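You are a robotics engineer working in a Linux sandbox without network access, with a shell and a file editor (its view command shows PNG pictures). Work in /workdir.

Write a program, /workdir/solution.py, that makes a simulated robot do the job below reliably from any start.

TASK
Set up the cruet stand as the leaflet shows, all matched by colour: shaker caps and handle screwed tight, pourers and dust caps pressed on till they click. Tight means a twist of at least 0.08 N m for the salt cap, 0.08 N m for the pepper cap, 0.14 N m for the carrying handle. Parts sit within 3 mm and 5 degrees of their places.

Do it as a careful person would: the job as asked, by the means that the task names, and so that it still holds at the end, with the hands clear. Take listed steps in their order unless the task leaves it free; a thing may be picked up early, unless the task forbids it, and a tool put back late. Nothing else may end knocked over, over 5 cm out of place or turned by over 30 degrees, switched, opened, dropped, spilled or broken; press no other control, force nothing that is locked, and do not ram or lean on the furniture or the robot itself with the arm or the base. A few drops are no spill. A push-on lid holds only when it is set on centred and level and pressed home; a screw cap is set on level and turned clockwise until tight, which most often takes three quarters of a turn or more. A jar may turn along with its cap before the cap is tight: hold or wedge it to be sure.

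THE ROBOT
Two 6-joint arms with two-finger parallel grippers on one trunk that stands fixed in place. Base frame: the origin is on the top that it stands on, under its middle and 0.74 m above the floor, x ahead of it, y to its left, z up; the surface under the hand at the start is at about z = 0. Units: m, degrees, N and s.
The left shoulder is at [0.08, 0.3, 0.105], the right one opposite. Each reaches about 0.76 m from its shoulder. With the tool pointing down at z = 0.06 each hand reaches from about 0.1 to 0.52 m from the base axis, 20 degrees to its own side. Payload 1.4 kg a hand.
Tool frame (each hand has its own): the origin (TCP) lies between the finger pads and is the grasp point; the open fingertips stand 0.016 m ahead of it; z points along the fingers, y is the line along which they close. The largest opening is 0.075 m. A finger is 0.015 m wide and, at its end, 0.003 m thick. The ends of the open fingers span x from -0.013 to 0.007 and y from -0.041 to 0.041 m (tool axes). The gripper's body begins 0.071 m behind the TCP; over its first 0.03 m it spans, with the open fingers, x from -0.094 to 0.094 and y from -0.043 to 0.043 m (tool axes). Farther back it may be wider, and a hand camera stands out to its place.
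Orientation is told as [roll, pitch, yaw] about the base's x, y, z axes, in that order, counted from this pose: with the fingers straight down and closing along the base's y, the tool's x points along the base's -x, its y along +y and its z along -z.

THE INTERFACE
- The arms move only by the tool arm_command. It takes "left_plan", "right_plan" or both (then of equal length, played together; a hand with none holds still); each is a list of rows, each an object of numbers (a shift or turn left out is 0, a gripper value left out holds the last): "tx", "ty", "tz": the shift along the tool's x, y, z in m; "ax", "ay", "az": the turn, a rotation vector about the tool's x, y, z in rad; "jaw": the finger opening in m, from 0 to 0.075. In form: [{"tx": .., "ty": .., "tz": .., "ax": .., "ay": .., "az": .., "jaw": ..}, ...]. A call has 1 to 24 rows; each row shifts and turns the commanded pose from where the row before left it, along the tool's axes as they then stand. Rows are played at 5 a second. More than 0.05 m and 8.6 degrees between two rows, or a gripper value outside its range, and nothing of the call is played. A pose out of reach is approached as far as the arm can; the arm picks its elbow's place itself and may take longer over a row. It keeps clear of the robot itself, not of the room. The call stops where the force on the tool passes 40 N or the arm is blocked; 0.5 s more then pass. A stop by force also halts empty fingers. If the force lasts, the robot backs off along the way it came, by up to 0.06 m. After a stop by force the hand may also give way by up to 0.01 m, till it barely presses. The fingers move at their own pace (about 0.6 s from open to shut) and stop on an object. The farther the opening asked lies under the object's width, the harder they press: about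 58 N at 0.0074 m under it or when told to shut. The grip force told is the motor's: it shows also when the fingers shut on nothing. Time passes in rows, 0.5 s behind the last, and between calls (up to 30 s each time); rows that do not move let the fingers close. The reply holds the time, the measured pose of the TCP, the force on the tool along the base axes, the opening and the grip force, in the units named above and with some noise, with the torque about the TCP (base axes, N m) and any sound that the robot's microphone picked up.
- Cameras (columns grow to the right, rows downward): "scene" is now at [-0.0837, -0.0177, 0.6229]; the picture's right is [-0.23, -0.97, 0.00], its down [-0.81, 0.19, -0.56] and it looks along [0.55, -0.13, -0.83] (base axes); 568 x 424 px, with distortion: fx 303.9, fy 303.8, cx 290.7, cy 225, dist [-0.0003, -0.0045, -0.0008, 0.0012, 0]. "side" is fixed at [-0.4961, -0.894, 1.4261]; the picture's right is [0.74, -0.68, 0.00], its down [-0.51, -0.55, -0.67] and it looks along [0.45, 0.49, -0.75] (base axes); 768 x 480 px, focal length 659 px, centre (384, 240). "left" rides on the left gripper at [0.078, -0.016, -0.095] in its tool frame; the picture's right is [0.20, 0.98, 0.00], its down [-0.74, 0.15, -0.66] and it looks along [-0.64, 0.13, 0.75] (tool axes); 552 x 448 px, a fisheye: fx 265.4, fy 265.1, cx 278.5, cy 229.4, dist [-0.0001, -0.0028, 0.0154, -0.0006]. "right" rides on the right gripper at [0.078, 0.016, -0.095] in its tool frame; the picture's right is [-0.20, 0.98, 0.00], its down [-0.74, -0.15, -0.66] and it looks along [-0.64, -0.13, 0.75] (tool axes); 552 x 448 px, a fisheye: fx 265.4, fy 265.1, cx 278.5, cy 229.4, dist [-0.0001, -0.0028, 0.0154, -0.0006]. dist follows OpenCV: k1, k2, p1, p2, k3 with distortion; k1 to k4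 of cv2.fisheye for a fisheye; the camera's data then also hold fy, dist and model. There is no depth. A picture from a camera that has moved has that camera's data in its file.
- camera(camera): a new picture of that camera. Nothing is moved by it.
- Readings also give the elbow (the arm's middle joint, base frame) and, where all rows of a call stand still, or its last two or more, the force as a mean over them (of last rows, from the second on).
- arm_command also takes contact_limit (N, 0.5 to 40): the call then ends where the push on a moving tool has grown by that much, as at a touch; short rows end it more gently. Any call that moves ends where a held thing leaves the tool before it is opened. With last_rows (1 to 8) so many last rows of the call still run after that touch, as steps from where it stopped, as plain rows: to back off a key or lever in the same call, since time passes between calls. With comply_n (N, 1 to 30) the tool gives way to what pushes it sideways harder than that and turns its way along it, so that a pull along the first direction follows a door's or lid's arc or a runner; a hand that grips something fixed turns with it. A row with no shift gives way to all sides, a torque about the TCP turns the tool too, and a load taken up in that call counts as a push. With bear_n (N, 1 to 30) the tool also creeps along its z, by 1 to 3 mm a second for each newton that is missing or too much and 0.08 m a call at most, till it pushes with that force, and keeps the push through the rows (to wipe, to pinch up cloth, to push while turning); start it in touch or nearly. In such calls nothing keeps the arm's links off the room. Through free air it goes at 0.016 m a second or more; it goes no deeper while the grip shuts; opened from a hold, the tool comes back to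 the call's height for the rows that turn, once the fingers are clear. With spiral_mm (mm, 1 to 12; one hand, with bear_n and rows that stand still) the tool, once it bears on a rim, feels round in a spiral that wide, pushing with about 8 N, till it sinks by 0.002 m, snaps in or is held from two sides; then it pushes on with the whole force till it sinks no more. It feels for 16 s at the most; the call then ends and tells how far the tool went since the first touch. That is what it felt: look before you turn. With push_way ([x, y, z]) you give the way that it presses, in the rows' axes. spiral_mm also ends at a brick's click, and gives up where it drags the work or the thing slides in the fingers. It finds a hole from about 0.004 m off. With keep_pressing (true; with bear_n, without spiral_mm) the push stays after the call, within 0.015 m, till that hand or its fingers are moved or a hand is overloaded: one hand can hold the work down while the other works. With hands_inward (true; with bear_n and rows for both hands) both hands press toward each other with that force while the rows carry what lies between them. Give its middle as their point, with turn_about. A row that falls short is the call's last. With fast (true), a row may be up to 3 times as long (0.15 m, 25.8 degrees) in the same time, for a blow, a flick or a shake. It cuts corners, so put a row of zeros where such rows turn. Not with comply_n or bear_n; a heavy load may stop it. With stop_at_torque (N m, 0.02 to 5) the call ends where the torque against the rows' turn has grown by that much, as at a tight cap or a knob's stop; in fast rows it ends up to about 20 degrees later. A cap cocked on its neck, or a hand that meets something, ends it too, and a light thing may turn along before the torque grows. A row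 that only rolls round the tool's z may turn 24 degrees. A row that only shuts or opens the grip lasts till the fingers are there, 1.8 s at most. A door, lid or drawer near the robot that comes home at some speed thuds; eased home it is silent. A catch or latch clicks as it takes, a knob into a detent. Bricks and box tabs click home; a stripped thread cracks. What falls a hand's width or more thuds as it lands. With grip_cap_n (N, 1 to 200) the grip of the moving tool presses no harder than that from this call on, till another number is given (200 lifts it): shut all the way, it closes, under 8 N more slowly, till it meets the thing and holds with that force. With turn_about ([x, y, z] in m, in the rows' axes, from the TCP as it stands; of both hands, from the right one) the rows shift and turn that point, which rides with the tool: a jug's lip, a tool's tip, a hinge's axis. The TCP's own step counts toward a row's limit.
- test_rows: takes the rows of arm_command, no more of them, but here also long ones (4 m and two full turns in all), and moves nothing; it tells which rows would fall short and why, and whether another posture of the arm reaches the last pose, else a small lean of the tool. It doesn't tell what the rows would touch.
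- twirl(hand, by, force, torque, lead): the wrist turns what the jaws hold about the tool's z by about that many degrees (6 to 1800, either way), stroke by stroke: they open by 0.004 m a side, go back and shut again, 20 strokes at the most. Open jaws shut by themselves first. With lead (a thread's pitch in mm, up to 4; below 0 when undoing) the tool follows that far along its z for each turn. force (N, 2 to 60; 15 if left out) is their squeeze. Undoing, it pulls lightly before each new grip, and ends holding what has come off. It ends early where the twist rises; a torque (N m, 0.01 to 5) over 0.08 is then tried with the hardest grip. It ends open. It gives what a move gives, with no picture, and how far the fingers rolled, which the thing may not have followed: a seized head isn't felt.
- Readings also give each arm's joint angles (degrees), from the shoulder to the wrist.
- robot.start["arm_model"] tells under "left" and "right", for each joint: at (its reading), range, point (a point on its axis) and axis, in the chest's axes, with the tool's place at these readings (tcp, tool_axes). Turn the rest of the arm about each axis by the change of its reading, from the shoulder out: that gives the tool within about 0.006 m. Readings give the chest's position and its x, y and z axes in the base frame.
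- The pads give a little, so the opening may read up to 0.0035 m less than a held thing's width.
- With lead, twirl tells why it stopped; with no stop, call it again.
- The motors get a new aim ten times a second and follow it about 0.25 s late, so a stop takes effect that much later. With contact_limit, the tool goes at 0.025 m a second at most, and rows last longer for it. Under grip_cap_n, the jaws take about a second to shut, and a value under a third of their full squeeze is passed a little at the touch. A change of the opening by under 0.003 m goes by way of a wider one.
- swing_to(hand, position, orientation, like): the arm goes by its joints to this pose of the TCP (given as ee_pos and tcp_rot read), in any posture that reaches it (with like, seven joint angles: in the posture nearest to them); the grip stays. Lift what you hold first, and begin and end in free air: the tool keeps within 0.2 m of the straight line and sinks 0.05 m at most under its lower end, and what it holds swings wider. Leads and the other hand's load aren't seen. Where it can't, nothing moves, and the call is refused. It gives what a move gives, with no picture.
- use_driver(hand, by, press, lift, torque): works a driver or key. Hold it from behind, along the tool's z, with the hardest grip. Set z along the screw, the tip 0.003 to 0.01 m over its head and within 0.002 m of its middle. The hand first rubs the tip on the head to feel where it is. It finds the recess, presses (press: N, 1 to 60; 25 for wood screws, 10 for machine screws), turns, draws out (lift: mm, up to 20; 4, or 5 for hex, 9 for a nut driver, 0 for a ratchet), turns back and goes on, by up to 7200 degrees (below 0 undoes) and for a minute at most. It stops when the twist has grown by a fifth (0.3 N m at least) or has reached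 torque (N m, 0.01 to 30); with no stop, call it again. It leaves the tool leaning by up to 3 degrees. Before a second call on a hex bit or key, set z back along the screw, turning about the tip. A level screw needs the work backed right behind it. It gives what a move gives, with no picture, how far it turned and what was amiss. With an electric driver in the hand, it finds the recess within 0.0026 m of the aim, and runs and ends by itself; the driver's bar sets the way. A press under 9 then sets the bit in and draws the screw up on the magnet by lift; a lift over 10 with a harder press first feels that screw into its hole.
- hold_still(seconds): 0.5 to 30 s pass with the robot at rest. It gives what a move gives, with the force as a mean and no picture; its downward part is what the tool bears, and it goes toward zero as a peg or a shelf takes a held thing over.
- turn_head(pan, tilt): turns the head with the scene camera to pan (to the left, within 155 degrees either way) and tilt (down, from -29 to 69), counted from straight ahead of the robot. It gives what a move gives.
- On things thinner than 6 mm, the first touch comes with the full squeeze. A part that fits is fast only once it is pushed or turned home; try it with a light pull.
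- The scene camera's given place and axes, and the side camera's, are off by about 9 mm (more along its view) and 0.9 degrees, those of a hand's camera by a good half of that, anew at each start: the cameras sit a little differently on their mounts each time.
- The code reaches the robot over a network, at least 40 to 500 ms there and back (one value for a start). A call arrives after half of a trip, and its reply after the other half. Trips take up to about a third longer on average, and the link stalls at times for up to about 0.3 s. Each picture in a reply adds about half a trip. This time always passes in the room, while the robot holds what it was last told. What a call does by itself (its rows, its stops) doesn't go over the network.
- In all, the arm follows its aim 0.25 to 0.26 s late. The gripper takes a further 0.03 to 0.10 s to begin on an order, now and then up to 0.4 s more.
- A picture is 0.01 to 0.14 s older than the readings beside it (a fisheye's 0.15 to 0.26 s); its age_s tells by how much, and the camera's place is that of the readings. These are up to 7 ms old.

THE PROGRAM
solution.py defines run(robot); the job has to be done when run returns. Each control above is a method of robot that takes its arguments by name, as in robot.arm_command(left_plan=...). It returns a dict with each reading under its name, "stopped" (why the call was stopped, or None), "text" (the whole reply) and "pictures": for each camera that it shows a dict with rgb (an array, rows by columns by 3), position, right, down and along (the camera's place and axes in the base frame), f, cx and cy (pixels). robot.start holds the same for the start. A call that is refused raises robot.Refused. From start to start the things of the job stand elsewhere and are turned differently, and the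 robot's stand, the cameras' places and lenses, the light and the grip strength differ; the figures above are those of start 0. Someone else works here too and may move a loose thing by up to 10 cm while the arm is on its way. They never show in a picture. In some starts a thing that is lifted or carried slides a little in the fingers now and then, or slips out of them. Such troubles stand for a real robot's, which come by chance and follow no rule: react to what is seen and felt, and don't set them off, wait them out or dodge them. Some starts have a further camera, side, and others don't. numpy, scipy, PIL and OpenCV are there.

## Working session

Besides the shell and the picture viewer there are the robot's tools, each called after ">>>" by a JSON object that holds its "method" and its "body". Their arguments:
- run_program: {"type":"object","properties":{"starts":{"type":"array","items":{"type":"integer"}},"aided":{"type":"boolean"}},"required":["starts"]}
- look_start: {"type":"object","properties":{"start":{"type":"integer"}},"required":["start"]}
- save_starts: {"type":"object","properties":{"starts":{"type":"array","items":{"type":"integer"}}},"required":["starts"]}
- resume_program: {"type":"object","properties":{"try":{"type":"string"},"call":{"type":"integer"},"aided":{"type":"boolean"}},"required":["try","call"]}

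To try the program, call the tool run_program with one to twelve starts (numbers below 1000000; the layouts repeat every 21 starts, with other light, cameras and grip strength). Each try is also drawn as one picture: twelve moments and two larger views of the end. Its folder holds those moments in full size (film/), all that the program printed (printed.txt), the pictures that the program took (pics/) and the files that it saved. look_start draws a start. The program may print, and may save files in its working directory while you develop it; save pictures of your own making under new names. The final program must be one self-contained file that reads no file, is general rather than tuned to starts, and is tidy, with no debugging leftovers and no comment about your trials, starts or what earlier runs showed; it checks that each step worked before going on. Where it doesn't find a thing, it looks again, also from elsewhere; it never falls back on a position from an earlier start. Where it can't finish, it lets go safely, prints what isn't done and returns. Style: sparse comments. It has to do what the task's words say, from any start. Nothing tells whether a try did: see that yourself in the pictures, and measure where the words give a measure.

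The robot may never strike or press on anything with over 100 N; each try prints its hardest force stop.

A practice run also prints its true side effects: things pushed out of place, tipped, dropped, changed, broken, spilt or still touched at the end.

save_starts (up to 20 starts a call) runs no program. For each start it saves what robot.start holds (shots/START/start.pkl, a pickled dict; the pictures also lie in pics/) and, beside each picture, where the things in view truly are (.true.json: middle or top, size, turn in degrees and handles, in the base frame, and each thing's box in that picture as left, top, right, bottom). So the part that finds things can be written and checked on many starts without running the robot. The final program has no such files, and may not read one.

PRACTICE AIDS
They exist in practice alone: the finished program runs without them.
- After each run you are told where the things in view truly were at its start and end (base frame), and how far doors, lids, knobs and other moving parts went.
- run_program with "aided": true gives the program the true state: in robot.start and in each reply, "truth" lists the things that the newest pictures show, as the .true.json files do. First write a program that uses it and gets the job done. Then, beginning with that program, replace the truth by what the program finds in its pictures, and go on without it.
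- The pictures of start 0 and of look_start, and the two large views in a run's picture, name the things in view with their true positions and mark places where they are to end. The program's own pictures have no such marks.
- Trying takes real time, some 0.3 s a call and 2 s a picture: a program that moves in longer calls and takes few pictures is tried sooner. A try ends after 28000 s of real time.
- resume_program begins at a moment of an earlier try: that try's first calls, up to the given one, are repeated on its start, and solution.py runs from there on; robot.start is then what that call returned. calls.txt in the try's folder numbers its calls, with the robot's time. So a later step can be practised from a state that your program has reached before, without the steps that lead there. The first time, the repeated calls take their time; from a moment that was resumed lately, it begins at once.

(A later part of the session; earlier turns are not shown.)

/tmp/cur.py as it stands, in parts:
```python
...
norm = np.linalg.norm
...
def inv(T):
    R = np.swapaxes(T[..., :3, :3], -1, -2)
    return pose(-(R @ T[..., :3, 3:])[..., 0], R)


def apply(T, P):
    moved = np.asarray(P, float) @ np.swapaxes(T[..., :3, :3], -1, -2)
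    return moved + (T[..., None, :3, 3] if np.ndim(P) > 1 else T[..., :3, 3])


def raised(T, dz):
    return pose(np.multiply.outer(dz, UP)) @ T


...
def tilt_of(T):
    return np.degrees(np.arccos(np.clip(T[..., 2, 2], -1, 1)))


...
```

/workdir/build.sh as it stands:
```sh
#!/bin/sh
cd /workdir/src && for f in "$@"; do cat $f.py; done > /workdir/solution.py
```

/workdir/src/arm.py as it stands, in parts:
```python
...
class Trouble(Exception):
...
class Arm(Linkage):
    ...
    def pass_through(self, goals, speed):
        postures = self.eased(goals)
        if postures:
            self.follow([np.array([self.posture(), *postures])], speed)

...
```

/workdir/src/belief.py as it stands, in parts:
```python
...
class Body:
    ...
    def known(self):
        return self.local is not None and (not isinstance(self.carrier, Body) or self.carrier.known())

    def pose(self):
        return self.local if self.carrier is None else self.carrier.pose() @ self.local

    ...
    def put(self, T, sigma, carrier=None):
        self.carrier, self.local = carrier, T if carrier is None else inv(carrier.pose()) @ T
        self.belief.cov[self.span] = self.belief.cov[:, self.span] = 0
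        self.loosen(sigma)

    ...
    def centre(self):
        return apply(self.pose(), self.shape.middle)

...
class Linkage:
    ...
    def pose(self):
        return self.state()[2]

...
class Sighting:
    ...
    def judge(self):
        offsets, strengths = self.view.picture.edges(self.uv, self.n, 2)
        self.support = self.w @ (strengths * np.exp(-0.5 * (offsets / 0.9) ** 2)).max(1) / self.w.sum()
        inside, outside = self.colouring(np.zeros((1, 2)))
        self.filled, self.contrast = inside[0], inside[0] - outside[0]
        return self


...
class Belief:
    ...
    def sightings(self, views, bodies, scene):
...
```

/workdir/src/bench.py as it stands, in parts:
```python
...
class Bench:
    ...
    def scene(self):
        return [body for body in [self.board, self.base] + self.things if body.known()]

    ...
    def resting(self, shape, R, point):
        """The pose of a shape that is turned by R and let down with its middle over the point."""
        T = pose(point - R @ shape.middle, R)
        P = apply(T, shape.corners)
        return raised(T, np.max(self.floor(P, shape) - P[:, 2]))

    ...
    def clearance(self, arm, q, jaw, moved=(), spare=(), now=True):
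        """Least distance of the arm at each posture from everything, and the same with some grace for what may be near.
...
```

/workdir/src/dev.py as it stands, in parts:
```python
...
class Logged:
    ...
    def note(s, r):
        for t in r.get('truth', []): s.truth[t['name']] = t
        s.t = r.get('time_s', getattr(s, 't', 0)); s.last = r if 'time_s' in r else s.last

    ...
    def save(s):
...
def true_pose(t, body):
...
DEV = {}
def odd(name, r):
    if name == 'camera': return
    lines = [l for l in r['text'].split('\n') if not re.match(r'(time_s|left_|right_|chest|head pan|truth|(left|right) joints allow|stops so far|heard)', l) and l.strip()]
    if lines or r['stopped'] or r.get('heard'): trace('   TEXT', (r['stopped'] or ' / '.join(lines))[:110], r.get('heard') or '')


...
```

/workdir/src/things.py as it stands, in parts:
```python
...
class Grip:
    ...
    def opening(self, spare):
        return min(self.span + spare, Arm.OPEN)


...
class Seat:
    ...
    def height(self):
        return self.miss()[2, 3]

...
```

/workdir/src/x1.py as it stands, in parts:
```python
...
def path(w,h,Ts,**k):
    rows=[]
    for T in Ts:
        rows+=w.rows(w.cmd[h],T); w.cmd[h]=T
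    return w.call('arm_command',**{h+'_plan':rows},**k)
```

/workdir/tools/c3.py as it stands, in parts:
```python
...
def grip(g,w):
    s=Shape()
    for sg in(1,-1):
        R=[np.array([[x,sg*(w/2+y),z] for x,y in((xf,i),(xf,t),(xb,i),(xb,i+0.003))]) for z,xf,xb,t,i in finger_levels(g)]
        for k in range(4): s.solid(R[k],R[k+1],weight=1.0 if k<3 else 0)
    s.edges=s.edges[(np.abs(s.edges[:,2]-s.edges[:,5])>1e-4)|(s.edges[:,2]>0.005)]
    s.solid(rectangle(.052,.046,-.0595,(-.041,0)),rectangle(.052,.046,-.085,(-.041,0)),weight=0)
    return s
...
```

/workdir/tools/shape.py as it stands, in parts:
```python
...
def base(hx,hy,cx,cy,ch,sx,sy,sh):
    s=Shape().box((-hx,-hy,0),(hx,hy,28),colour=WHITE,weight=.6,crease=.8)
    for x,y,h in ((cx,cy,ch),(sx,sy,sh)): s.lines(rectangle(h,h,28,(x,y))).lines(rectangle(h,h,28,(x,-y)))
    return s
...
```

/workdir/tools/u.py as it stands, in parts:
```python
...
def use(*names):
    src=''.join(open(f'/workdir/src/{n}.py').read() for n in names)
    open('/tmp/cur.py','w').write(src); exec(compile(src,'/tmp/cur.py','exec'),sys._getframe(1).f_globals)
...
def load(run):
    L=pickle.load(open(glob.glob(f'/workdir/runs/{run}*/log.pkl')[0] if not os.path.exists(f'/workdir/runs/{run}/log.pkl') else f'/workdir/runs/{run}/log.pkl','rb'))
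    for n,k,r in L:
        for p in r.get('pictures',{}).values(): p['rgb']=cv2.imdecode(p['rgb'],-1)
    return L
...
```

```bash
cd /workdir; cat src/job.py src/main.py src/dev.py
```

```text
# ---- The job

IN_HAND = np.r_[0.001, 0.0002, 0.001, np.radians([0.3, 2, 0.3])]
HOVER = 0.010


class Job:
    def __init__(self, robot):
        self.bench = bench = Bench(robot)
        self.belief = belief = bench.belief
        steps = [[] for _ in range(5)]
        for side, spice, tint, liquid, hue in ((1, 'salt', BLUE, 'oil', GREEN), (-1, 'pepper', DARK, 'vinegar', RED)):
            shaker, cap = [Thing(belief, f'{spice} {kind}', kind, tint) for kind in ('shaker', 'cap')]
            cruet, pourer, dust_cap = [Thing(belief, f'{liquid} {kind}', kind, hue) for kind in ('cruet', 'pourer', 'dust cap')]
            steps[0].append(Seat(shaker, bench.base, (-40, 58 * side, 10), 18))
            steps[1].append(Seat(cap, shaker, (0, 0, 57.3), 12.7, rest=8, pitch=3))
            steps[2].append(Seat(cruet, bench.base, (36, 58 * side, 10), 18))
            steps[3].append(Seat(pourer, cruet, (0, 0, 104), 14, snaps=True))
            steps[4].append(Seat(dust_cap, pourer, (0, 0, 41), 13, snaps=True))
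        handle = Thing(belief, 'carrying handle', 'handle', METAL)
        self.seats = sum(steps, []) + [Seat(handle, bench.base, (0, 0, 28), 12, rest=4.5, pitch=1)]
        bench.things = [seat.thing for seat in self.seats]
        self.finder = Finder(bench, self.seats)
        self.origin, self.clicks = None, 0

    def work(self):
        self.prepare()
        self.finder.update()
        for _ in range(3):
            for seat in self.seats:
                if not seat.done:
                    self.complete(seat)
            self.recover()
            for seat in self.seats:
                seat.done = seat.done and seat.entered() and seat.height() < 0.003 and tilt_of(seat.miss()) < 5
            if all(seat.done for seat in self.seats):
                return

    def prepare(self):
        bench = self.bench
        for arm, view in zip(bench.arms, bench.views_from(*bench.arms)):
            view.shapes = []
            self.belief.align([view], arm.fingers, [])
        self.clear_hands()

    def complete(self, seat):
        self.clicks = self.bench.clicks
        for attempt in range(8):
            try:
                if attempt:
                    self.recover(seat.thing)
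                trace('==', seat.thing.name)
                if seat.stuck or not seat.entered():
                    self.insert(self.fetch(seat), seat)
                (self.screw if seat.pitch else self.press)(seat)
                seat.done = True
                trace('DONE', seat=seat)
                return
            except Trouble as trouble:
                print(f'{seat.thing.name}: {trouble}')
                trace('TROUBLE', str(trouble))
        raise Trouble(f'the {seat.thing.name} could not be fitted')

    def recover(self, *suspects):
        self.empty_hands()
        self.clear_hands()
        self.finder.update(*suspects)

    def empty_hands(self):
        bench = self.bench
        for arm in bench.arms:
            if arm.load and arm.width < 0.002:
                arm.load.local = arm.load = None
            if arm.load:
                level = bench.resting(arm.load.shape, self.origin[:3, :3], apply(self.origin, arm.load.shape.middle))
                places = [self.origin] * bool(gap(level, self.origin)[0] < 0.01)
                for T in places + list(free_places(bench, arm.load, [self.origin[:3, :3]])):
                    try:
                        self.put_down(arm, T)
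                    except Trouble as trouble:
                        print(trouble)
                    if not arm.load or arm.width < 0.002:
                        return self.empty_hands()
                raise Trouble(f'the {arm.load.name} cannot be put down')
            if arm.grip:
                self.release(arm)

    def clear_hands(self):
        for arm in self.bench.arms:
            if not self.bench.parked(arm):
                self.bench.rise(arm)
        for arm in self.bench.arms:
            self.bench.park(arm)

    def finish(self):
        for _ in range(3):
            try:
                self.empty_hands()
                self.clear_hands()
                break
            except Trouble as trouble:
                print(trouble)
        undone = [seat.thing.name for seat in self.seats if not seat.done]
        print('Not done: ' + ', '.join(undone) if undone else 'The cruet stand is set up.')

    def expect(self, thing, *cameras, guesses=(), needed=True):
        """Look, and make sure that the thing shows where it should. Unless it is needed, it may be out of sight."""
        sightings = self.bench.look(*cameras, thing=thing, guesses=guesses)
        own = [s for s in sightings if s.body is thing]
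        trace('      sees', thing.name, [(round(s.support, 2), round(s.filled, 2), round(s.share, 2)) for s in own], level=2)
        if not any(map(plausible, own)) and (needed or any(s.share > 0.6 for s in own)):
            raise Trouble(f'the {thing.name} is not seen where it should be')
        return sightings

    # Grasping

    def reach_for(self, arm, thing, grip, goal, tolerance):
        """Bring the open fingers round the thing; goal() is the tool's pose by the latest estimate."""
        bench, shift = self.bench, np.zeros(3)
        bench.park(bench.other(arm))
        bench.open_to(arm, grip.opening(SPARE))
        bench.travel(arm, arm.solve(backed(goal(), STANDOFF)))
        arm.grip = grip
        self.expect(thing, arm)
        for attempt in range(6):
            T = pose(shift) @ goal()
            arm.follow([arm.line(backed(T, 0.015)), arm.line(T, backed(T, 0.015))], 0.3)
            self.expect(thing, arm)
            miss = (inv(arm.pose()) @ goal())[:3, 3]
            trace('reach miss', miss * 1000)
            if np.all(np.abs(miss) < vec(*tolerance) / 1000 * (1 + attempt / 8)):
                return
            shift += 0.6 * arm.pose()[:3, :3] @ miss
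        raise Trouble(f'the fingers do not come to rest round the {thing.name}')

    def close_on(self, arm, thing, squeeze):
        arm.set_jaw(0, squeeze)
        trace('width', arm.width * 1000, arm.grip.width * 1000)
        if not -0.0045 < arm.width - arm.grip.width < 0.003:
            raise Trouble(f'the {thing.name} is not well between the fingers')

    def attach(self, arm, thing):
        """Take it that the closing fingers have centred the thing and squared it up."""
        grip, L = arm.grip, inv(arm.pose()) @ thing.pose()
        contact = apply(L, (grip.height + 0.005) * UP) * (1, 0, 1)
        axis = unit(L[:3, 2] * (1, 0, 1))
        R = expm(np.cross(L[:3, 2], axis)) @ L[:3, :3]
        if grip.period:
            R = R @ rotz(wrap(np.degrees(np.arctan2(-R[1, 0], R[1, 1])), grip.period))
        thing.put(arm.pose() @ pose(contact - (grip.height + 0.005) * axis, R), np.r_[0.0015, 0.0006, 0.0015, np.radians([1, 2, 1])], arm)
        arm.load = thing

    def pick(self, arm, thing, grip, hold):
        bench = self.bench
        trace('pick', arm.side, grip.lean, grip.height * 1000)
        thing.tried.append((arm, grip))
        thing.loosen(spread(1, 0, 0, 1))
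        bench.park(bench.other(arm))
        above = [q for q in bench.exits(arm, arm.solve(thing.pose() @ hold)) if arm.chain.fk(q)[2, 3] > thing.centre()[2] + 0.11]
        above = [q for q in above if bench.clearance(arm, q[None], arm.OPEN)[0][0] > 0.02]
        if above:
            bench.open_to(arm, arm.OPEN)
            bench.travel(arm, above[0])
            sightings = self.expect(thing, arm, None, needed=False)
            for body in {s.body for s in sightings if s.share > 0.8} - {s.body for s in sightings if plausible(s)} - {bench.board}:
                raise Trouble(f'the {body.name} is not where it was')
        self.reach_for(arm, thing, grip, lambda: thing.pose() @ hold, (2.2, 3.5, 1.8) if thing.weight < 0.5 else (3, 4, 3))
        self.close_on(arm, thing, thing.squeeze)
        self.origin = thing.pose()
        self.attach(arm, thing)
        arm.glide(raised(arm.pose(), 0.03))
        self.check_hold(arm)

    def check_hold(self, arm, *others):
        thing = arm.load
        thing.loosen(IN_HAND)
        down = unit(-arm.pose()[2, :3] * (1, 0, 1))
        guesses = [(arm.pose() @ pose(slide * down) @ thing.local, 4 * IN_HAND, arm) for slide in (0.005, 0.015, 0.025)]
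        before = thing.local  # trace(
        self.expect(thing, arm, *others, guesses=guesses)
        trace('   hold changed', 1000 * (apply(thing.local, thing.shape.middle) - apply(before, thing.shape.middle)), gap(before, thing.local)[1], level=1)

    def detach(self, arm, T, sigma, host):
        arm.load.put(T, sigma, host)
        arm.load = None

    def release(self, arm):
        arm.ease()
        arm.set_jaw(max(arm.grip.opening(0.014), arm.width))
        arm.grip = None
        arm.pass_through([backed(arm.pose(), STANDOFF * k / 5) for k in range(1, 6)], 0.5)

    def put_down(self, arm, T):
        bench, thing = self.bench, arm.load
        T = T @ best_spin(bench, arm, T, 0.03)
        bench.travel(arm, arm.solve(raised(T, 0.03) @ inv(thing.local)))
        try:
            self.check_hold(arm)
        except Trouble as trouble:
            print(trouble)
        arm.glide(raised(T, -0.002) @ inv(thing.local), 0.12, push=1, at=apply(thing.local, thing.shape.middle))
        self.detach(arm, bench.resting(thing.shape, T[:3, :3], thing.centre()), spread(3, 0.5, 1, 5), bench.board)
        self.release(arm)
        self.expect(thing, arm, None)

    def fetch(self, seat):
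        bench, thing, lift = self.bench, seat.thing, seat.depth + 0.02
        for _ in range(5):
            if not thing.known() or not seat.host.known():
                raise Trouble(f'the {thing.name} or its seat has not been found')
            plan = plan_grasp(bench, thing, thing.grips, seat.pose(), lift)
            arm, grip, hold, *place = plan or plan_regrasp(bench, thing, seat.pose(), lift)
            self.pick(arm, thing, grip, hold)
            seat.stuck, seat.turned, self.clicks = False, 0.0, bench.clicks
            if not place:
                return arm
            self.put_down(arm, place[0])
        raise Trouble(f'the {thing.name} cannot be turned upright')

    # Fitting

    def watch(self, arm, points, unlike):
        """The other hand is brought to look at the points from the side, clear of where the arm goes next; failing that, the head looks."""
        bench, other = self.bench, self.bench.other(arm)
        through = [b for b in bench.scene() if b.shape.distance(apply(inv(b.pose()), points)).min() < 0.003]
        low = raised(arm.pose(), -0.035)
        arm.ahead = arm.eased([low, backed(low, STANDOFF)])
        try:
            return other if bench.peer(other, points, 0.16, 22, through=through, unlike=[arm.camera.pose()[:3, 3], *unlike]) else None
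        finally:
            arm.ahead = []

    def jostled(self, body):
        while body is not self.bench.board:
            body.loosen(spread(1, 0.05, 0.02, 0.7) if body is self.bench.base else spread(0.3, 0.1, 0.1, 1.5))
            body = body.carrier

    def insert(self, arm, seat):
        bench, thing, eyes = self.bench, seat.thing, []
        spin = best_spin(bench, arm, seat.pose(), seat.depth + 0.02)

        def posture(height, shift=(0, 0)):
            return arm.solve(seat.pose() @ pose((*shift, height)) @ spin @ inv(thing.local))

        bench.travel(arm, posture(seat.depth + 0.03))
        self.check_hold(arm)
        self.expect(seat.host, arm, None, needed=False)
        for attempt in range(9):
            if attempt % 3 == 0:
                arm.follow([np.array([arm.posture(), posture(seat.depth + 0.02)])], 0.2)
                mouth = apply(seat.pose(), (seat.depth + 0.01) * UP)
                watcher = self.watch(arm, around(mouth, 0.8 * thing.shape.blocks[0][1][0], 0.013), eyes)
                eyes = [bench.other(arm).camera.pose()[:3, 3]]
                self.check_hold(arm, watcher)
            shift = bench.random.normal(0, 0.0006, 2) * (attempt > 1)
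            for again in range(5):
                arm.settle(arm.lifted(posture(seat.depth, shift), HOVER), thing.local[:3, 3])
                self.check_hold(arm, watcher)
                entry = arm.chain.fk(arm.lifted(arm.posture(), seat.depth - seat.height())) @ thing.local
                miss = inv(seat.pose() @ pose((*shift, 0))) @ entry
                trace('entry miss', miss[:2, 3] * 1000, 'tilt %.1f yaw %.1f' % (tilt_of(miss), yaw_of(miss @ inv(spin))), 'h %.1f' % (1000 * (seat.height() - seat.depth)), seat=seat)
                if norm(miss[:2, 3]) < 0.0009 + 0.0002 * again:
                    break
            arm.follow([np.array([arm.posture(), arm.lifted(arm.posture(), seat.depth - 0.008 - seat.height())])], 0.06)
            trace('in 8', seat=seat)
            arm.follow([np.array([arm.posture(), posture(seat.rest - 0.001)])], 0.06, push=1.5, at=thing.local[:3, 3])
            self.jostled(seat.host)
            self.check_hold(arm, watcher)
            trace('down', seat=seat)
            if seat.entered():
                return self.leave(arm, seat, watcher)
            arm.glide(raised(arm.pose(), seat.depth + 0.02 - min(seat.height(), seat.depth)), 0.15)
        raise Trouble(f'the {thing.name} does not go in')

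    def leave(self, arm, seat, watcher):
        thing, held = seat.thing, seat.thing.pose()
        if seat.snaps:
            self.push(arm, seat, (5, 9))
        self.detach(arm, seat.level(seat.rest), spread(0.5, 1, 0.4, 2), seat.host)
        if seat.pitch:
            self.turn(arm, seat, 60, 30)
        self.release(arm)
        self.jostled(seat.host)
        self.expect(thing, arm, watcher, guesses=[(held, spread(1.5, 3, 2, 3), seat.host)])
        trace('released', seat=seat)
        if not seat.entered():
            raise Trouble(f'the {thing.name} has not stayed on its seat')

    def push(self, arm, seat, forces):
        for force in forces:
            if seat.snaps and self.bench.clicks > self.clicks:
                break
            reply = arm.glide(raised(arm.pose(), -0.002), push=force, at=apply(inv(arm.pose()), seat.pose()[:3, 3]))
            trace('push', force, vec(*reply[arm.side + '_wrist_force']), seat=seat)
            if reply['stopped']:
                break

    def press(self, seat):
        bench, thing = self.bench, seat.thing
        for most in (12, 20, None):
            if seat.height() < 0.0025 and tilt_of(seat.miss()) < 4 and (bench.clicks > self.clicks or not seat.snaps):
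                return
            plan = most and plan_grasp(bench, thing, SEATED_GRIPS.get(thing.kind, thing.grips))
            if not plan:
                seat.stuck = not seat.snaps or bench.clicks <= self.clicks
                raise Trouble(f'the {thing.name} does not go home')
            arm, grip, hold = plan
            thing.tried.append((arm, grip))
            self.reach_for(arm, thing, grip, lambda: thing.pose() @ hold, (2.5, 3.5, 2))
            arm.set_jaw(0, 28)
            if arm.width > 0.004:
                self.push(arm, seat, np.linspace(3, most if seat.snaps else most / 3, 4))
            self.release(arm)
            self.jostled(thing)
            self.expect(thing, arm, guesses=[(seat.level(0), spread(0.5, 1, 0.4, 2), seat.host)])

    def turn(self, arm, seat, angle, step, limit=1.6):
        """Turn the gripped part clockwise in steps. True once the wrist falls behind by more than the limit, in degrees."""
        bench, thing, frame = self.bench, seat.thing, seat.level()
        angles = np.arange(angle + 1.0)
        path, margins = arm.chain.ik(frame @ pose(np.outer(-seat.pitch * angles / 360, UP), rotz(-angles)) @ inv(frame) @ arm.pose())
        room = np.repeat(bench.clearance(arm, path[::5], arm.grip.opening(0.014), spare=[thing])[0], 5)[:len(path)]
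        last = np.argmin(np.r_[(margins > 1.5) & (room > min(room[0], 0.004) - 0.003), False]) // 5 * 5 - 5 * (room.min() < 0.001)
        last, turned, held = min(last, len(path) - 1), 0, 0
        while turned < last and held < 2:
            goal = min(turned + (min(step, 5) if held else step), last)
            reply = arm.follow([path[turned:goal + 1]], 0.8, push=3, at=apply(inv(arm.pose()), frame[:3, 3]))
            lag = -np.degrees(logm(arm.chain.fk(path[goal])[:3, :3] @ arm.pose()[:3, :3].T))[2]
            turned, held = goal, (held + 1 + (lag > 3.3)) * (lag > limit)
            trace('turn', turned, 'lag', lag, 'M', reply[arm.side + '_torque'][2], 'w', arm.width * 1000, seat=seat)
            if reply['stopped']:
                break
        sunk = min(seat.pitch * turned / 360, seat.height())
        thing.put(seat.level(seat.height() - sunk) @ rotation(-turned), spread(0.3, 1, 0.3, 4), seat.host)
        self.jostled(seat.host)
        return held > 1

    def stroke(self, seat, grips, squeeze, *pace):
        arm, grip, hold, angle = plan_stroke(self.bench, seat, grips)
        trace('stroke', arm.side, grip.lean, grip.height * 1000, angle)
        self.reach_for(arm, seat.thing, grip, lambda: seat.pose() @ pose(seat.height() * UP) @ hold, (3.5, 5, 3))
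        self.close_on(arm, seat.thing, squeeze)
        tight = self.turn(arm, seat, angle, *pace)
        self.release(arm)
        return arm, tight

    def screw(self, seat):
        thing = seat.thing
        if thing.kind == 'handle':
            return self.screw_handle(seat)
        for count in range(12):
            arm, tight = self.stroke(seat, SEATED_GRIPS['cap'], 24 + 4 * max(count - 6, 0), 30)
            thing.loosen(spread(0, 2 * tight, 0, 0))
            self.expect(thing, arm)
            trace('stroke done', tight, seat=seat)
            if tight and seat.height() < 0.0025:
                return
        raise Trouble(f'the {thing.name} does not get tight')

    def screw_handle(self, seat):
        """Spin the handle by its rod for as long as the ring follows, then tighten it by the ring."""
        thing, stalled = seat.thing, False
        for _ in range(40):
            before = yaw_of(seat.miss())
            arm, tight = self.stroke(seat, RING_GRIPS, 16, 2, 2.5) if stalled else self.stroke(seat, SEATED_GRIPS['handle'], 35, 60, 5)
            stroke = (before - yaw_of(seat.miss()) + 5) % 360 - 5
            guesses = [(seat.level() @ rotation(back), spread(0.3, 1, 0.3, 8), seat.host) for back in np.arange(stroke, 8, -20)]
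            self.expect(thing, arm, None, guesses=guesses)
            followed = wrap(before - yaw_of(seat.miss()) - stroke / 2, 180) + stroke / 2
            seat.turned += followed
            trace('stroke done', tight, 'by', stroke, 'followed', followed, 'total', seat.turned, seat=seat)
            if stalled and tight and (seat.height() < 0.002 or seat.turned > 720):
                return
            if stalled or followed < stroke / 2:
                stalled = not stalled or stroke < 35
        raise Trouble(f'the {thing.name} does not get tight')


def run(robot):
    cv2.setNumThreads(1)
    robot = hook(robot)  # trace(
    job = Job(robot)
    DEV['job'] = job  # trace(
    try:
        job.work()
    except Trouble as trouble:
        print(trouble)
    finally:
        job.finish()
        robot.save()  # trace(


# ---- development only
import pickle, re, os, traceback


class Logged:
    def __init__(s, robot):
        s.r = robot; s.start = robot.start; s.Refused = robot.Refused; s.log = [('start', {}, robot.start)]; s.truth = {}; s.note(robot.start); s.t = 0

    def note(s, r):
        for t in r.get('truth', []): s.truth[t['name']] = t
        s.t = r.get('time_s', getattr(s, 't', 0)); s.last = r if 'time_s' in r else s.last

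    def __getattr__(s, name):
        def f(**k):
            try:
                r = getattr(s.r, name)(**k)
            except s.Refused as e:
                s.log.append((name, k, {'refused': str(e)})); print('REFUSED', name, e); raise
            s.log.append((name, k, r)); s.note(r); odd(name, r)
            return r
        return f

    def save(s):
        out = []
        for n, k, r in s.log:
            r = dict(r)
            if 'pictures' in r: r['pictures'] = {c: dict(p, rgb=cv2.imencode('.png', p['rgb'])[1]) for c, p in r['pictures'].items()}
            out.append((n, k, r))
        pickle.dump(out, open('log.pkl', 'wb'))


np.set_printoptions(suppress=True, precision=2, linewidth=220)


def true_pose(t, body):
    tilt, yaw = t.get('tilt', 0), t['yaw']
    if 'base' in t['name'] or 'board' in t['name']:
        return pose((t['centre'][0], t['centre'][1], t['foot_top_z'][0]), rotz(yaw + 90))
    R = rotz(yaw) @ (rotx(tilt) if 'handle' in t['name'] else roty(tilt))
    if 'cap' in t['name'] and 8 < tilt < 45 and t['centre'][2] < 0.025: R = roty(-tilt)
    return pose(np.array(t['centre']) - R @ body.shape.middle, R)


def from_truth(job, truth):
    b = job.bench
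    b.board.put(true_pose(truth['cruet board'], b.board), spread(8, 0.5, 0.05, 1))
    job.base.put(true_pose(truth['cruet base'], job.base), spread(1, 0.2, 0.05, 0.5), b.board)
    for s in job.seats:
        t = s.thing; T = true_pose(truth[t.name], t)
        t.put(T, spread(5, 0.2, 0.1, 5) if tilt_of(T) < 1 or tilt_of(T) > 179 else spread(5, 3, 8, 10), b.board)


DEV = {}


def odd(name, r):
    if name == 'camera': return
    lines = [l for l in r['text'].split('\n') if not re.match(r'(time_s|left_|right_|chest|head pan|truth|(left|right) joints allow|stops so far|heard)', l) and l.strip()]
    if lines or r['stopped'] or r.get('heard'): trace('   TEXT', (r['stopped'] or ' / '.join(lines))[:110], r.get('heard') or '')


def trace(*a, seat=None, level=0, **k):
    if 'robot' not in DEV: return
    r = DEV['robot']; extra = ''
    if seat and seat.thing.local is None: seat = None
    if seat and r.truth:
        m = seat.miss(); t, h = r.truth[seat.thing.name], r.truth[seat.host.name if seat.host.name != 'base' else 'cruet base']
        H = true_pose(dict(h, tilt=0), seat.host); S = H @ seat.local
        d = (np.array(t['centre']) - apply(S, seat.thing.shape.middle)) * 1000
        e = (seat.thing.centre() - apply(seat.pose(), seat.thing.shape.middle)) * 1000
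        extra = f"| est {e.round(1)} t{tilt_of(m):.1f} y{yaw_of(m):.1f} true {d.round(0)} t{t['tilt']} y{wrap(t['yaw'] - h['yaw']):.0f}"
    elif seat:
        m = seat.miss(); extra = f"| est {(m[:3, 3] * 1000).round(1)} t{tilt_of(m):.1f} y{yaw_of(m):.1f}"
    print(f"[{len(r.log) - 1} {r.t:.0f}s]", *[np.round(x, 1) if isinstance(x, (np.ndarray, float)) else x for x in a], extra, file=DEV['out'], flush=True)


def hook(robot):
    DEV['robot'] = robot = Logged(robot); DEV['out'] = open('trace.txt', 'w'); depth = [0]
    look = Bench.look

    def plain(x):
        if isinstance(x, (Body, Linkage)): return ('member', x.belief.members.index(x))
        if isinstance(x, Grip): return ('grip', vars(x))
        if isinstance(x, (list, tuple)): return ('list', [plain(y) for y in x])
        return ('raw', x)

    def record(cls, name):
        f = getattr(cls, name)

        def g(self, *a, **k):
            if not depth[0]:
                robot.log[-1][2].setdefault('events', []).append((cls.__name__, name, plain(self) if cls is Body else plain(a[0].grip) if cls is Job else None, plain(a), {n: plain(v) for n, v in k.items()}))
            depth[0] += 1
            try: return f(self, *a, **k)
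            finally: depth[0] -= 1
        setattr(cls, name, g)

    def logged_look(self, *cameras, **k):
        out = look(self, *cameras, **k); log = robot.log
        for k, view in enumerate(self.views[-len(cameras):]):
            mine = [s for s in out if s.view is view]
            log[len(log) - len(cameras) + k][2]['overlay'] = [(s.body.name, s.uv.astype(np.float32), s.support, s.filled, s.share) for s in mine]
            if quality(mine) < 0.42: trace('   POOR VIEW', k, '%.2f' % quality(mine))
        return out
    Bench.look = logged_look
    for cls, names in ((Job, ('attach', 'detach')), (Body, ('loosen', 'put')), (Bench, ('look', 'views_from'))):
        for name in names: record(cls, name)
    return robot
```

```bash
cd /workdir/tools; cat f1.py f1.sh; echo ------; cat p1.py; echo ------; cat fake.py; echo -----; cat u.py; echo ----; cat t.sh; cat ov.py
```

```text
"""finder on logged survey views: f1.py [-v] RUN..."""
import os
os.environ['OPENBLAS_NUM_THREADS']='1'
from u import *
draw=dots
use('geo','vision','parts','belief','arm','bench','things','plan','find','job','dev')
cv2.setNumThreads(1); time.sleep=lambda s:None
V=[a[2:] for a in sys.argv if a.startswith('-v')]
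def trace(*a,**k):
    if V and V[0] in ' '.join(map(str,a)): print(*[np.round(x) if isinstance(x,np.ndarray) and np.abs(x).max(initial=0)>5 else x for x in a])
def errors(job,truth):
    B,TB=job.base.pose(),true_pose(truth['cruet base'],job.base); out=[]
    for t in job.finder.things:
        tag=''.join(w[0] for w in t.name.split())+t.name[-1]
        if t.local is None: out.append(tag+':--'); continue
        if t.name not in truth: out.append(tag+':?'); continue
        d=1000*norm(apply(inv(B),t.centre())-apply(inv(TB),truth[t.name]['centre'])); dt=tilt_of(t.pose())-truth[t.name]['tilt']
        out.append(f"{tag}{'*' if t in job.finder.sure else ':'}{d:.0f}"+(f"/t{dt:.0f}" if abs(dt)>6 else ''))
    return ' '.join(out)
SHOW=[int(x) for a in sys.argv if a.startswith('-s') for x in a[2:].split(',')]; ims=[]
def overlay(job,view,rgb,arm,S=1.6):
    im=cv2.resize(bright(rgb,.8),None,fx=S,fy=S,interpolation=cv2.INTER_CUBIC); b=job.bench
    for s in b.belief.sightings([view],b.scene(),b.scene()): draw(im,s.uv,(0,255,255) if plausible(s.judge()) else (255,0,255),S,.8)
    if arm: im=im[::-1,::-1]
    return np.pad(im,((0,int(450*S)-len(im)),(0,int(570*S)-im.shape[1]),(0,0)))
if __name__=='__main__':
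  for run in [a for a in sys.argv[1:] if a[0]!='-']:
    L=load(run); truth={}
    end=([i for i,x in enumerate(L) if x[0]=='turn_head']+[22,22])[2]
    for n,k,r in L[:end]:
        for t in r.get('truth',[]): truth[t['name']]=t
    class Rp:
        start=L[0][2]; i=0
        def camera(s,camera): return L[s.i][2] if s.i else L[1+(camera=='right')][2]
    r=Rp(); job=Job(r); b=job.bench; job.clear_hands=lambda:None; job.prepare(); t0=time.process_time(); print('==',run)
    for r.i in range(3,end):
        n,k,rep=L[r.i]
        if n=='turn_head': b.head.local=None
        if 'left_ee_pos' in rep: [a.take(rep) for a in b.arms]
        if n=='camera' and L[r.i+1][0]!='camera':
            arm={'left':b.arms[0],'right':b.arms[1]}.get(k['camera'])
            view=b.views_from(arm)[0]; job.finder.examine(view,arm is not None)
            if r.i in SHOW: ims.append(overlay(job,view,rep['pictures'][k['camera']]['rgb'],arm))
            print(r.i,k['camera'],'%.0fs'%(time.process_time()-t0),errors(job,truth) if job.base.local is not None else 'no base')
  if ims: tile(ims,2)
(python3 f1.py 017_start{23,25,26,28,31} > /tmp/a.txt &  python3 f1.py 017_start{34,37,38} 014_start{3,4,6} > /tmp/b.txt; wait); cat /tmp/a.txt /tmp/b.txt | awk '/==/{if(l)print l; printf "%s ",$2; l=""; next} {l=$0; printf "%s ", $NF} END{print l}' | cut -c1-220
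------
from u import *
use('geo','vision','parts','belief','arm','bench','things','plan','job','dev','x5')
for n in map(int,sys.argv[1:]):
    job=Job(Still(n)); b=job.bench; b.keep_high=False; from_truth(job,truths(n)); out=[]; t0=time.time()
    for a in b.arms: a.moved_to(b.rest_posture(a))
    for s in job.seats:
        t=s.thing
        for k in range(5):
            p=plan_grasp(b,t,t.grips,s.pose(),s.depth+.02)
            if p: break
            t1=time.time()
            try: arm,grip,hold,place=plan_regrasp(b,t,s.pose(),s.depth+.02)
            except Trouble: break
            out.append(f"({arm.side[0]}{grip.lean}>{place[:2,3]} t{tilt_of(place):.0f} {time.time()-t1:.0f}s)"); t.put(place,np.zeros(6),b.board)
        out.append(f"{p[0].side[0]}{p[1].lean}/{p[1].height*1000:.0f}" if p else 'NONE')
        s.thing.put(s.pose(),np.zeros(6),s.host)
        if s.pitch:
            a,g,h,ang=plan_stroke(b,s,SEATED_GRIPS[t.kind]); out.append(f"[{a.side[0]}{g.lean}/{g.height*1000:.0f}:{ang}]")
        if t.kind=='pourer':
            p=plan_grasp(b,t,SEATED_GRIPS['pourer']); out.append(f"[{p[0].side[0]}{p[1].lean}]" if p else '[NONE]')
    r=[]
    for yaw in range(0,180,15) if os.environ.get("RING") else ():
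        t.put(s.pose()@rotation(yaw),np.zeros(6),s.host)
        try: a,g,h,ang=plan_stroke(b,s,RING_GRIPS); r.append(f"{a.side[0]}{g.lean}:{ang}")
        except Trouble: r.append('NONE')
    print(n,' '.join(out),'%.1fs'%(time.time()-t0)); r and print("    ring",*r)
------
"""kinematic stand-in for the robot: checks that the job code runs"""
from u import *
use('geo','vision','parts','belief','arm','bench','things','plan','job','dev','x5')
time.sleep=lambda s:None
class Fake:
    class Refused(Exception): pass
    def __init__(s,n):
        s.start=pickle.load(open(f'/workdir/shots/{n}/start.pkl','rb')); s.r=dict(s.start,stopped=None,text=''); s.T={h:read_pose(s.r,h) for h in('left','right')}
    def out(s):
        for a in job.bench.arms:
            h=a.side; q=a.chain.ik(s.T[h])[0]; q0=a.chain.ik(read_pose(s.r,h))[0]
            q=np.clip(q0,q-a.SAG-a.DRAG,q-a.SAG+a.DRAG); T=a.chain.fk(q)
            R=T[:3,:3]@DOWN; s.r[h+'_ee_pos']=T[:3,3]; s.r[h+'_tcp_rot']=np.degrees([np.arctan2(R[2,1],R[2,2]),-np.arcsin(R[2,0]),np.arctan2(R[1,0],R[0,0])])
        return dict(s.r)
    def turn_head(s,**k): return s.out()
    def swing_to(s,hand,position,orientation,like): s.T[hand]=read_pose({'_ee_pos':position,'_tcp_rot':orientation},''); return s.out()
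    def arm_command(s,**k):
        for a in job.bench.arms:
            h=a.side
            for r in k.get(h+'_plan',[]):
                s.T[h]=s.T[h]@twist(vec(*[r.get(a,0) for a in('tx','ty','tz','ax','ay','az')])); s.r['time_s']+=.2
                if 'jaw' in r: s.r[h+'_width']=r['jaw'] or a.grip.width
                s.out()
        s.r['time_s']+=.8
        return s.out()
Seat.entered=lambda s: s.thing.local is not None and -.02<s.height()<s.depth-.002 and norm(s.miss()[:2,3])<.02
Job.sees=lambda s,*a,**k: True
def turn_(f):
    def g(s,arm,seat,angle,step):
        f(s,arm,seat,angle,step); return seat.height()<.0003
    return g
Job.turn=turn_(Job.turn)
def push_(f):
    def g(s,arm,seat,F):
        f(s,arm,seat,F); s.bench.clicks+=F[-1]>10
    return g
Job.push=push_(Job.push)
for n in map(int,sys.argv[1:]):
    t0=time.time(); r=Fake(n); job=Job(r); b=job.bench
    job.clear_hands(); b.keep_high=False; from_truth(job,truths(n)); job.finder.update=lambda:None
    for seat in job.seats:
        if seat.thing.kind=='handle':
            def sees(s,thing,*a,guesses=()):
                if len(guesses)>3 and seat.height()<.0003 and s.watchers: thing.put(*guesses[0])
                return True
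            Job.sees=sees
        job.complete(seat); print(seat.thing.name,seat.done,int(r.r['time_s']),end='; ')
    job.clear_hands(); print('\n',n,'%.0fs'%(time.time()-t0))
-----
"""offline helpers on the current sources"""
import sys,pickle,glob,time,os
def use(*names):
    src=''.join(open(f'/workdir/src/{n}.py').read() for n in names)
    open('/tmp/cur.py','w').write(src); exec(compile(src,'/tmp/cur.py','exec'),sys._getframe(1).f_globals)
import numpy as np,cv2
np.set_printoptions(suppress=True,linewidth=220,precision=2)
def load(run):
    L=pickle.load(open(glob.glob(f'/workdir/runs/{run}*/log.pkl')[0] if not os.path.exists(f'/workdir/runs/{run}/log.pkl') else f'/workdir/runs/{run}/log.pkl','rb'))
    for n,k,r in L:
        for p in r.get('pictures',{}).values(): p['rgb']=cv2.imdecode(p['rgb'],-1)
    return L
def bright(rgb,g=.7): return (255*(np.asarray(rgb)[:,:,2::-1]/255.)**g).astype(np.uint8)
def tile(ims,cols,size=None,name='out/m.png'):
    if size: ims=[cv2.resize(i,size,interpolation=cv2.INTER_AREA) for i in ims]
    ims=list(ims)
    while len(ims)%cols: ims.append(ims[0]*0)
    cv2.imwrite('/workdir/'+name,np.vstack([np.hstack(ims[i:i+cols]) for i in range(0,len(ims),cols)]))
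def dots(im,uv,col,scale,r=.9):
    for p in uv:
        if np.all(np.abs(p)<5000): cv2.circle(im,(int((p[0]+.5)*scale*16-8),int((p[1]+.5)*scale*16-8)),int(r*16),col,-1,cv2.LINE_AA,4)
import json
def truths(n):
    T={}
    for m in (n,n+21,n-21):
        for f in glob.glob(f'/workdir/shots/{m}/pics/*.true.json'):
            j=json.load(open(f))
            for x in (j if isinstance(j,list) else j['things']): T.setdefault(x['name'],x)
    return T
class Still:
    def __init__(s,n): s.start=pickle.load(open(f'/workdir/shots/{n}/start.pkl','rb'))
----
#!/bin/sh
# t.sh RUN [first-call last-call] [grep -v pattern]
awk -v a=${2:-0} -v b=${3:-99999} '{n=substr($1,2)+0; if(n>=a&&n<=b)print}' /workdir/runs/$1/trace.txt | grep -v -E "${4:-guess}" | sed -e 's/np.float64//g' -e 's/np.float32//g' -e 's/[()]//g' -e 's/  */ /g' -e 's/\[ /[/g' -e 's/ \]/]/g' -e 's/\. / /g' -e 's/\.\]/]/g' -e 's/\(\.[0-9][0-9]\)[0-9]*/\1/g' | cut -c1-170
"""ov.py RUN cols size idx[:name[:half]] ... -> overlays"""
from u import *
L=load(sys.argv[1]); cols,size=int(sys.argv[2]),int(sys.argv[3]); ims=[]
for a in sys.argv[4:]:
    a=a.split(':'); i=int(a[0])
    while L[i][0]!='camera': i-=1
    n,k,r=L[i]; im=bright(r['pictures'][k['camera']]['rgb']); ov=r.get('overlay',[])
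    c,h=np.array(im.shape[1::-1])/2,im.shape[1]/2
    if len(a)>1:
        m=[o for o in ov if a[1].replace('_',' ') in o[0]]
        if m: uv=m[0][1]; c=(uv.min(0)+uv.max(0))/2; h=float(a[2]) if len(a)>2 else max(np.ptp(uv,axis=0).max()*.7,30)
    s=size/2/h; M=np.array([[s,0,(.5-c[0]+h)*s-.5],[0,s,(.5-c[1]+h)*s-.5]]); im=cv2.warpAffine(im,M,(size,size),flags=cv2.INTER_CUBIC)
    for o in ov: dots(im,o[1]@M[:,:2].T+M[:,2],(0,255,255) if o[2]>.3 else (255,0,255),1,.8)
    if k['camera']!='scene': im=im[::-1,::-1].copy()
    cv2.putText(im,f"{i} {k['camera']}",(3,14),0,.5,(0,255,255),1); ims.append(im)
    print(i,' '.join(f"{o[0][:9]}:{o[2]:.2f}/{o[3]:.2f}" for o in ov))
tile(ims,cols)
```

```bash
cd /workdir/tools; cat e; ./e <<'E'
sub('job',"""        room = np.repeat(bench.clearance(arm, path[::5], arm.grip.opening(0.014), spare=[thing])[0], 5)[:len(path)]
        last = np.argmin(np.r_[(margins > 1.5) & (room > min(room[0], 0.004) - 0.003), False]) // 5 * 5 - 5 * (room.min() < 0.001)
        last, turned, held = min(last, len(path) - 1), 0, 0
""","""        room = bench.clearance(arm, path[::5], arm.grip.opening(0.014), spare=[thing])[0]
        free = (margins[::5] > 1.5) & (room > min(room[0], 0.004) - 0.003)
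        last, turned, held = 5 * (np.argmin(np.r_[free, False]) - 1), 0, 0
""")
sub('job',"thing, stalled = seat.thing, False","thing, by_ring = seat.thing, False")
sub('job',"2, 2.5) if stalled else","2, 2.5) if by_ring else")
sub('job',"""            if stalled and tight and (seat.height() < 0.002 or seat.turned > 720):
                return
            if stalled or followed < stroke / 2:
                stalled = not stalled or stroke < 35
""","""            if by_ring and tight and (seat.height() < 0.002 or seat.turned > 720):
                return
            by_ring = stroke < 35 if by_ring else followed < stroke / 2
""")
sub('job',"""                raise Trouble(f'the {arm.load.name} cannot be put down')
""","""                self.lower(arm)
""")
sub('job',"""    def clear_hands(self):""","""    def lower(self, arm):
        \"\"\"With no better place to be reached, the load goes down where it is.\"\"\"
        thing = arm.load
        drop = self.bench.resting(thing.shape, thing.pose()[:3, :3], thing.centre())[2, 3] - thing.pose()[2, 3]
        arm.pass_through(raised(arm.pose(), np.linspace(0, drop, 8)), 0.15)
        thing.local = arm.load = None

    def clear_hands(self):""")
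sub('dev',"""            s.log.append((name, k, r)); s.note(r); odd(name, r)
""","""            s.log.append((name, k, packed(r))); s.note(r); odd(name, r)
""")
sub('dev',"s.log = [('start', {}, robot.start)]","s.log = [('start', {}, packed(robot.start))]")
cut('dev',"    def save(s):","np.set_printoptions","""    def save(s):
        pickle.dump(s.log, open('log.pkl', 'wb'))


def packed(r):
    r = dict(r)
    if 'pictures' in r: r['pictures'] = {c: dict(p, rgb=cv2.imencode('.png', p['rgb'])[1]) for c, p in r['pictures'].items()}
    return r


def errors(job, truth):
    b = job.bench
    if not b.base.known(): return 'no base'
    B, out = b.base.pose(), []
    TB = true_pose(truth['cruet base'], b.base) if 'cruet base' in truth else None
    for t in job.finder.things:
        tag = ''.join(w[0] for w in t.name.split()) + t.name[-1] + ('*' if t in job.finder.sure else ':')
        if not t.known(): out.append(tag + '--'); continue
        if t.name not in truth or TB is None: out.append(tag + '%.2f' % t.fit); continue
        d = 1000 * norm(apply(inv(B), t.centre()) - apply(inv(TB), truth[t.name]['centre'])); dt = tilt_of(t.pose()) - truth[t.name]['tilt']
        out.append(f"{tag}{d:.0f}" + (f"/t{dt:.0f}" if abs(dt) > 6 else ''))
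    return ' '.join(out)


""")
sub('dev',"job.base.put(true_pose(truth['cruet base'], job.base)","b.base.put(true_pose(truth['cruet base'], b.base)")
sub('dev',"    if seat and seat.thing.local is None: seat = None\n    if seat and r.truth:","""    if 'finder' in k:
        b = k['finder'].bench; extra = errors(DEV['job'], r.truth) + ' cpu%.0f' % time.process_time()
        r.log[-1][2]['overlay'] = [(s.body.name, s.uv.astype(np.float32), s.judge().support, s.filled, s.share) for s in b.belief.sightings(b.views[-1:], b.scene(), b.scene())]
    if seat and not seat.thing.known(): seat = None
    if seat and seat.thing.name in r.truth and (seat.host.name in r.truth or seat.host.name == 'base'):""")
sub('dev',"    look = Bench.look\n","    look = Bench.look\n    print('env', {k: v for k, v in os.environ.items() if 'THREAD' in k}, file=DEV['out'])\n")
E
sed -n 1,5p ../src/dev.py; grep -n "np.set_printoptions" ../src/dev.py
python3 - <<'E'
import re
s=open('f1.py').read()
a=s.index('def errors'); b=s.index('SHOW=')
s=s[:a]+s[b:]
s=s.replace("errors(job,truth) if job.base.local is not None else 'no base'","errors(job,truth)")
open('f1.py','w').write(s)
s=open('p1.py').read()
s=s.replace("use('geo','vision','parts','belief','arm','bench','things','plan','job','dev','x5')","use('geo','vision','parts','belief','arm','bench','things','plan','find','job','dev')").replace("b.keep_high=False","b.ceiling=0").replace("from u import *","import os\nos.environ['OPENBLAS_NUM_THREADS']='1'\nfrom u import *")
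open('p1.py','w').write(s)
E
time sh f1.sh
```

```text
#!/bin/sh
cd /workdir/tools; { echo "from ed import *"; cat; } | python3 -


# ---- development only
import pickle, re, os, traceback

49:np.set_printoptions(suppress=True, precision=2, linewidth=220)
017_start23 che:12 che:-- che:-- che:-- che:-- che:-- che*5 che*5 28 scene 18s oct*2 vct*1 ssr*1 psr*1 opr*2 vpr*1 scp*1 pcp:1 odcp*2 vdcp:2 che*5
017_start25 che:715/t95 che:-- che:-- che*4 che*4 che*4 che*4 che*3 28 scene 18s oct*1 vct*2 ssr*1 psr*2 opr*1 vpr*2 scp:1 pcp:2 odcp:2 vdcp*2 che*3
017_start26 che:137/t88 che*4 che*4 che*4 che*4 che*3 che*3 che*3 28 scene 13s oct*1 vct*2 ssr*1 psr*1 opr*2 vpr*1 scp:1 pcp*1 odcp:3 vdcp*2 che*3
017_start28 che:2 che*4 che*4 che*4 che*3 che*3 che*3 che*3 28 scene 13s oct*2 vct*1 ssr*1 psr*1 opr*1 vpr*2 scp*2 pcp*1 odcp:3 vdcp*2 che*3
017_start31 che:4 che:3 che:3 che*2 che*3 che*3 che*3 che*3 28 scene 14s oct*1 vct*2 ssr*1 psr*1 opr*2 vpr*2 scp*2 pcp:1 odcp*2 vdcp*2 che*3
017_start34 che:5 che:5 che:5 che:4 che*4 che*4 che*4 che*4 28 scene 18s oct*2 vct*1 ssr*1 psr*1 opr*1 vpr*2 scp:2/t-180 pcp:6 odcp*2 vdcp*2 che*4
017_start37 che:1 che:2 che:1 che*2 che*2 che*2 che*2 che*2 28 scene 14s oct*1 vct*1 ssr*1 psr*1 opr*2 vpr*1 scp*2 pcp*1 odcp:2 vdcp*1 che*2
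017_start38 che:3 che:3 che:3 che:3 che:3 che:3 che:3 che:3 28 scene 13s oct*1 vct*2 ssr*2 psr*1 opr*1 vpr*4 scp*2 pcp:2 odcp*2 vdcp*2 che:3
014_start3 che:158/t100 che:279/t93 che:275/t92 che:279/t93 che:275/t92 21 right 15s oct*2 vct*0 ssr*1 psr*1 opr*2 vpr*3 scp*1 pcp:2 odcp:2 vdcp*2 che:275/t92
014_start4 che:-- che:-- che:-- che*4 che*4 che*4 che*4 che*4 30 scene 18s oct*2 vct*2 ssr*1 psr*2 opr*1 vpr*2 scp*2 pcp:2 odcp:3 vdcp:2 che*4
014_start6 che:-- che:189 che:190 che:189 che:20/t9 che:32/t13 che:32/t14 che:28/t12 30 scene 17s oct*3 vct*2 ssr*1 psr*2 opr*2 vpr*1 scp:2 pcp*1 odcp*2 vdcp*2 che:28/t12
real	1m51.818s
user	3m5.218s
sys	0m3.908s
```

```bash
cd /workdir/tools; (python3 p1.py 0 1 2 3 4 5 6 7 8 9 10 > /tmp/a.txt & python3 p1.py 11 12 13 14 15 16 17 18 19 20 > /tmp/b.txt; wait); cat /tmp/a.txt /tmp/b.txt
```

```text
0 l10/34 r20/34 l10/8 [l20/6:150] r10/8 [r10/6:190] l20/55 r20/55 l30/23 [l30] r30/23 [r30] l40/11 r30/11 r80/100 [r80/105:90] 2.5s
1 l20/34 r30/34 l10/8 [l10/6:180] r10/8 [r10/6:160] l20/55 r20/55 l30/23 [l30] r30/23 [r30] l30/11 r30/11 r50/176 [l80/105:90] 2.6s
2 l10/34 r20/34 l10/8 [l10/6:180] r10/6 [r10/6:190] l20/55 r10/55 l30/23 [r30] r20/23 [r20] l30/11 r30/11 (r-90>[ 0.18 -0.1 ] t92 12s) r80/100 [r80/105:90] 15.5s
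3 l20/34 r30/34 r10/8 [r20/6:160] r10/6 [r10/6:190] l30/55 r10/55 l40/23 [r30] r20/23 [r30] l40/11 r30/11 r40/176 [r80/105:100] 2.5s
4 r10/34 r10/34 l10/8 [l10/6:180] r-30/8 [r10/6:190] l20/55 r10/55 l30/23 [r30] r20/23 [r20] l30/11 r30/11 r80/100 [r80/105:90] 2.7s
5 l10/34 r10/34 l10/8 [l20/6:150] r10/8 [r10/6:190] l20/55 r20/55 l30/23 [l30] r30/23 [r30] l40/11 r30/11 l80/85 [r80/105:90] 2.4s
6 r10/34 r30/34 r10/8 [r20/6:150] r10/8 [r10/6:190] l30/55 r10/55 l40/23 [r30] r20/23 [r30] r30/8 r30/8 r90/80 [r80/105:100] 2.8s
7 l10/34 r20/34 l10/8 [l10/6:180] r10/8 [r10/6:160] l20/55 r20/55 l30/23 [l30] r30/23 [r30] l30/11 r30/11 r50/176 [l80/105:90] 2.4s
8 l20/34 r10/34 l10/8 [l20/6:150] r10/8 [r10/6:190] l20/55 r20/55 l30/23 [l30] r30/23 [r30] l40/11 r30/11 r70/85 [r80/105:90] 2.4s
9 l40/34 r30/34 l10/8 [l10/6:180] r10/8 [r10/6:160] l20/55 r20/55 l30/23 [l30] r30/23 [r30] l30/11 r30/11 r70/85 [l80/105:90] 2.6s
10 l20/34 r10/34 l10/8 [l10/6:180] r10/8 [r10/6:160] l20/55 r20/55 l30/23 [l30] r30/23 [r30] l30/11 r30/11 l80/100 [l80/105:90] 2.7s
11 l10/34 r10/34 l10/8 [l10/6:180] r10/8 [r10/6:160] l20/55 r20/55 l30/23 [l30] r30/23 [r30] l30/11 r30/11 r90/100 [l80/105:90] 2.4s
12 l30/34 r10/34 l10/8 [l10/6:180] r10/8 [r10/6:160] l20/55 r20/55 l30/23 [l30] r30/23 [r30] l30/11 r30/11 r50/176 [l80/105:90] 2.4s
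13 l10/34 r30/34 (r-135>[ 0.39 -0.38] t90 5s) r75/8 [l10/6:180] r10/8 [r10/6:160] l20/55 r20/55 l30/23 [l30] r30/23 [r30] l30/11 r30/11 r80/100 [l80/105:90] 8.2s
14 l10/34 r10/34 l10/6 [l10/6:180] r10/8 [r10/6:160] l20/55 r20/55 l30/23 [l30] r30/23 [r30] l30/11 r30/8 l80/100 [l80/105:90] 2.5s
15 l20/34 r0/34 r10/8 [r20/6:150] r10/8 [r10/6:190] l30/55 r10/55 l40/23 [r30] r20/23 [r30] l40/11 r30/11 r80/100 [r80/105:100] 2.6s
16 r20/34 r10/34 l10/8 [l10/6:180] r10/8 [r10/6:190] l20/55 r10/55 l30/23 [r30] r20/23 [r20] l30/11 r-40/8 r40/176 [r80/105:90] 2.9s
17 l0/34 l20/34 l10/8 [l10/6:190] l20/8 [l10/6:160] l10/55 l40/55 l20/23 [l30] r50/23 [l30] l30/11 l30/11 l80/100 [l80/105:100] 2.6s
18 l10/34 r10/34 l10/8 [l10/6:180] r10/8 [r10/6:160] l20/55 r20/55 l30/23 [l30] r30/23 [r30] l30/11 r30/11 r80/100 [l80/105:90] 2.4s
19 l20/34 r10/34 l10/8 [l10/6:180] r10/8 [r10/6:160] l20/55 r20/55 l30/23 [l30] r30/23 [r30] l30/11 r30/11 l80/100 [l80/105:90] 2.5s
20 l30/34 r20/34 l10/8 [l10/6:180] r10/8 [r10/6:160] l20/55 r20/55 l30/23 [l30] r30/23 [r30] l30/8 r30/11 r50/176 [l80/105:90] 2.6s
```

```bash
cd /workdir; ./build.sh geo vision parts belief arm bench things plan find job dev main; python3 -c "import solution"; python3 -m pyflakes solution.py 2>&1 | head
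```

```text
python3.13: No module named pyflakes
```

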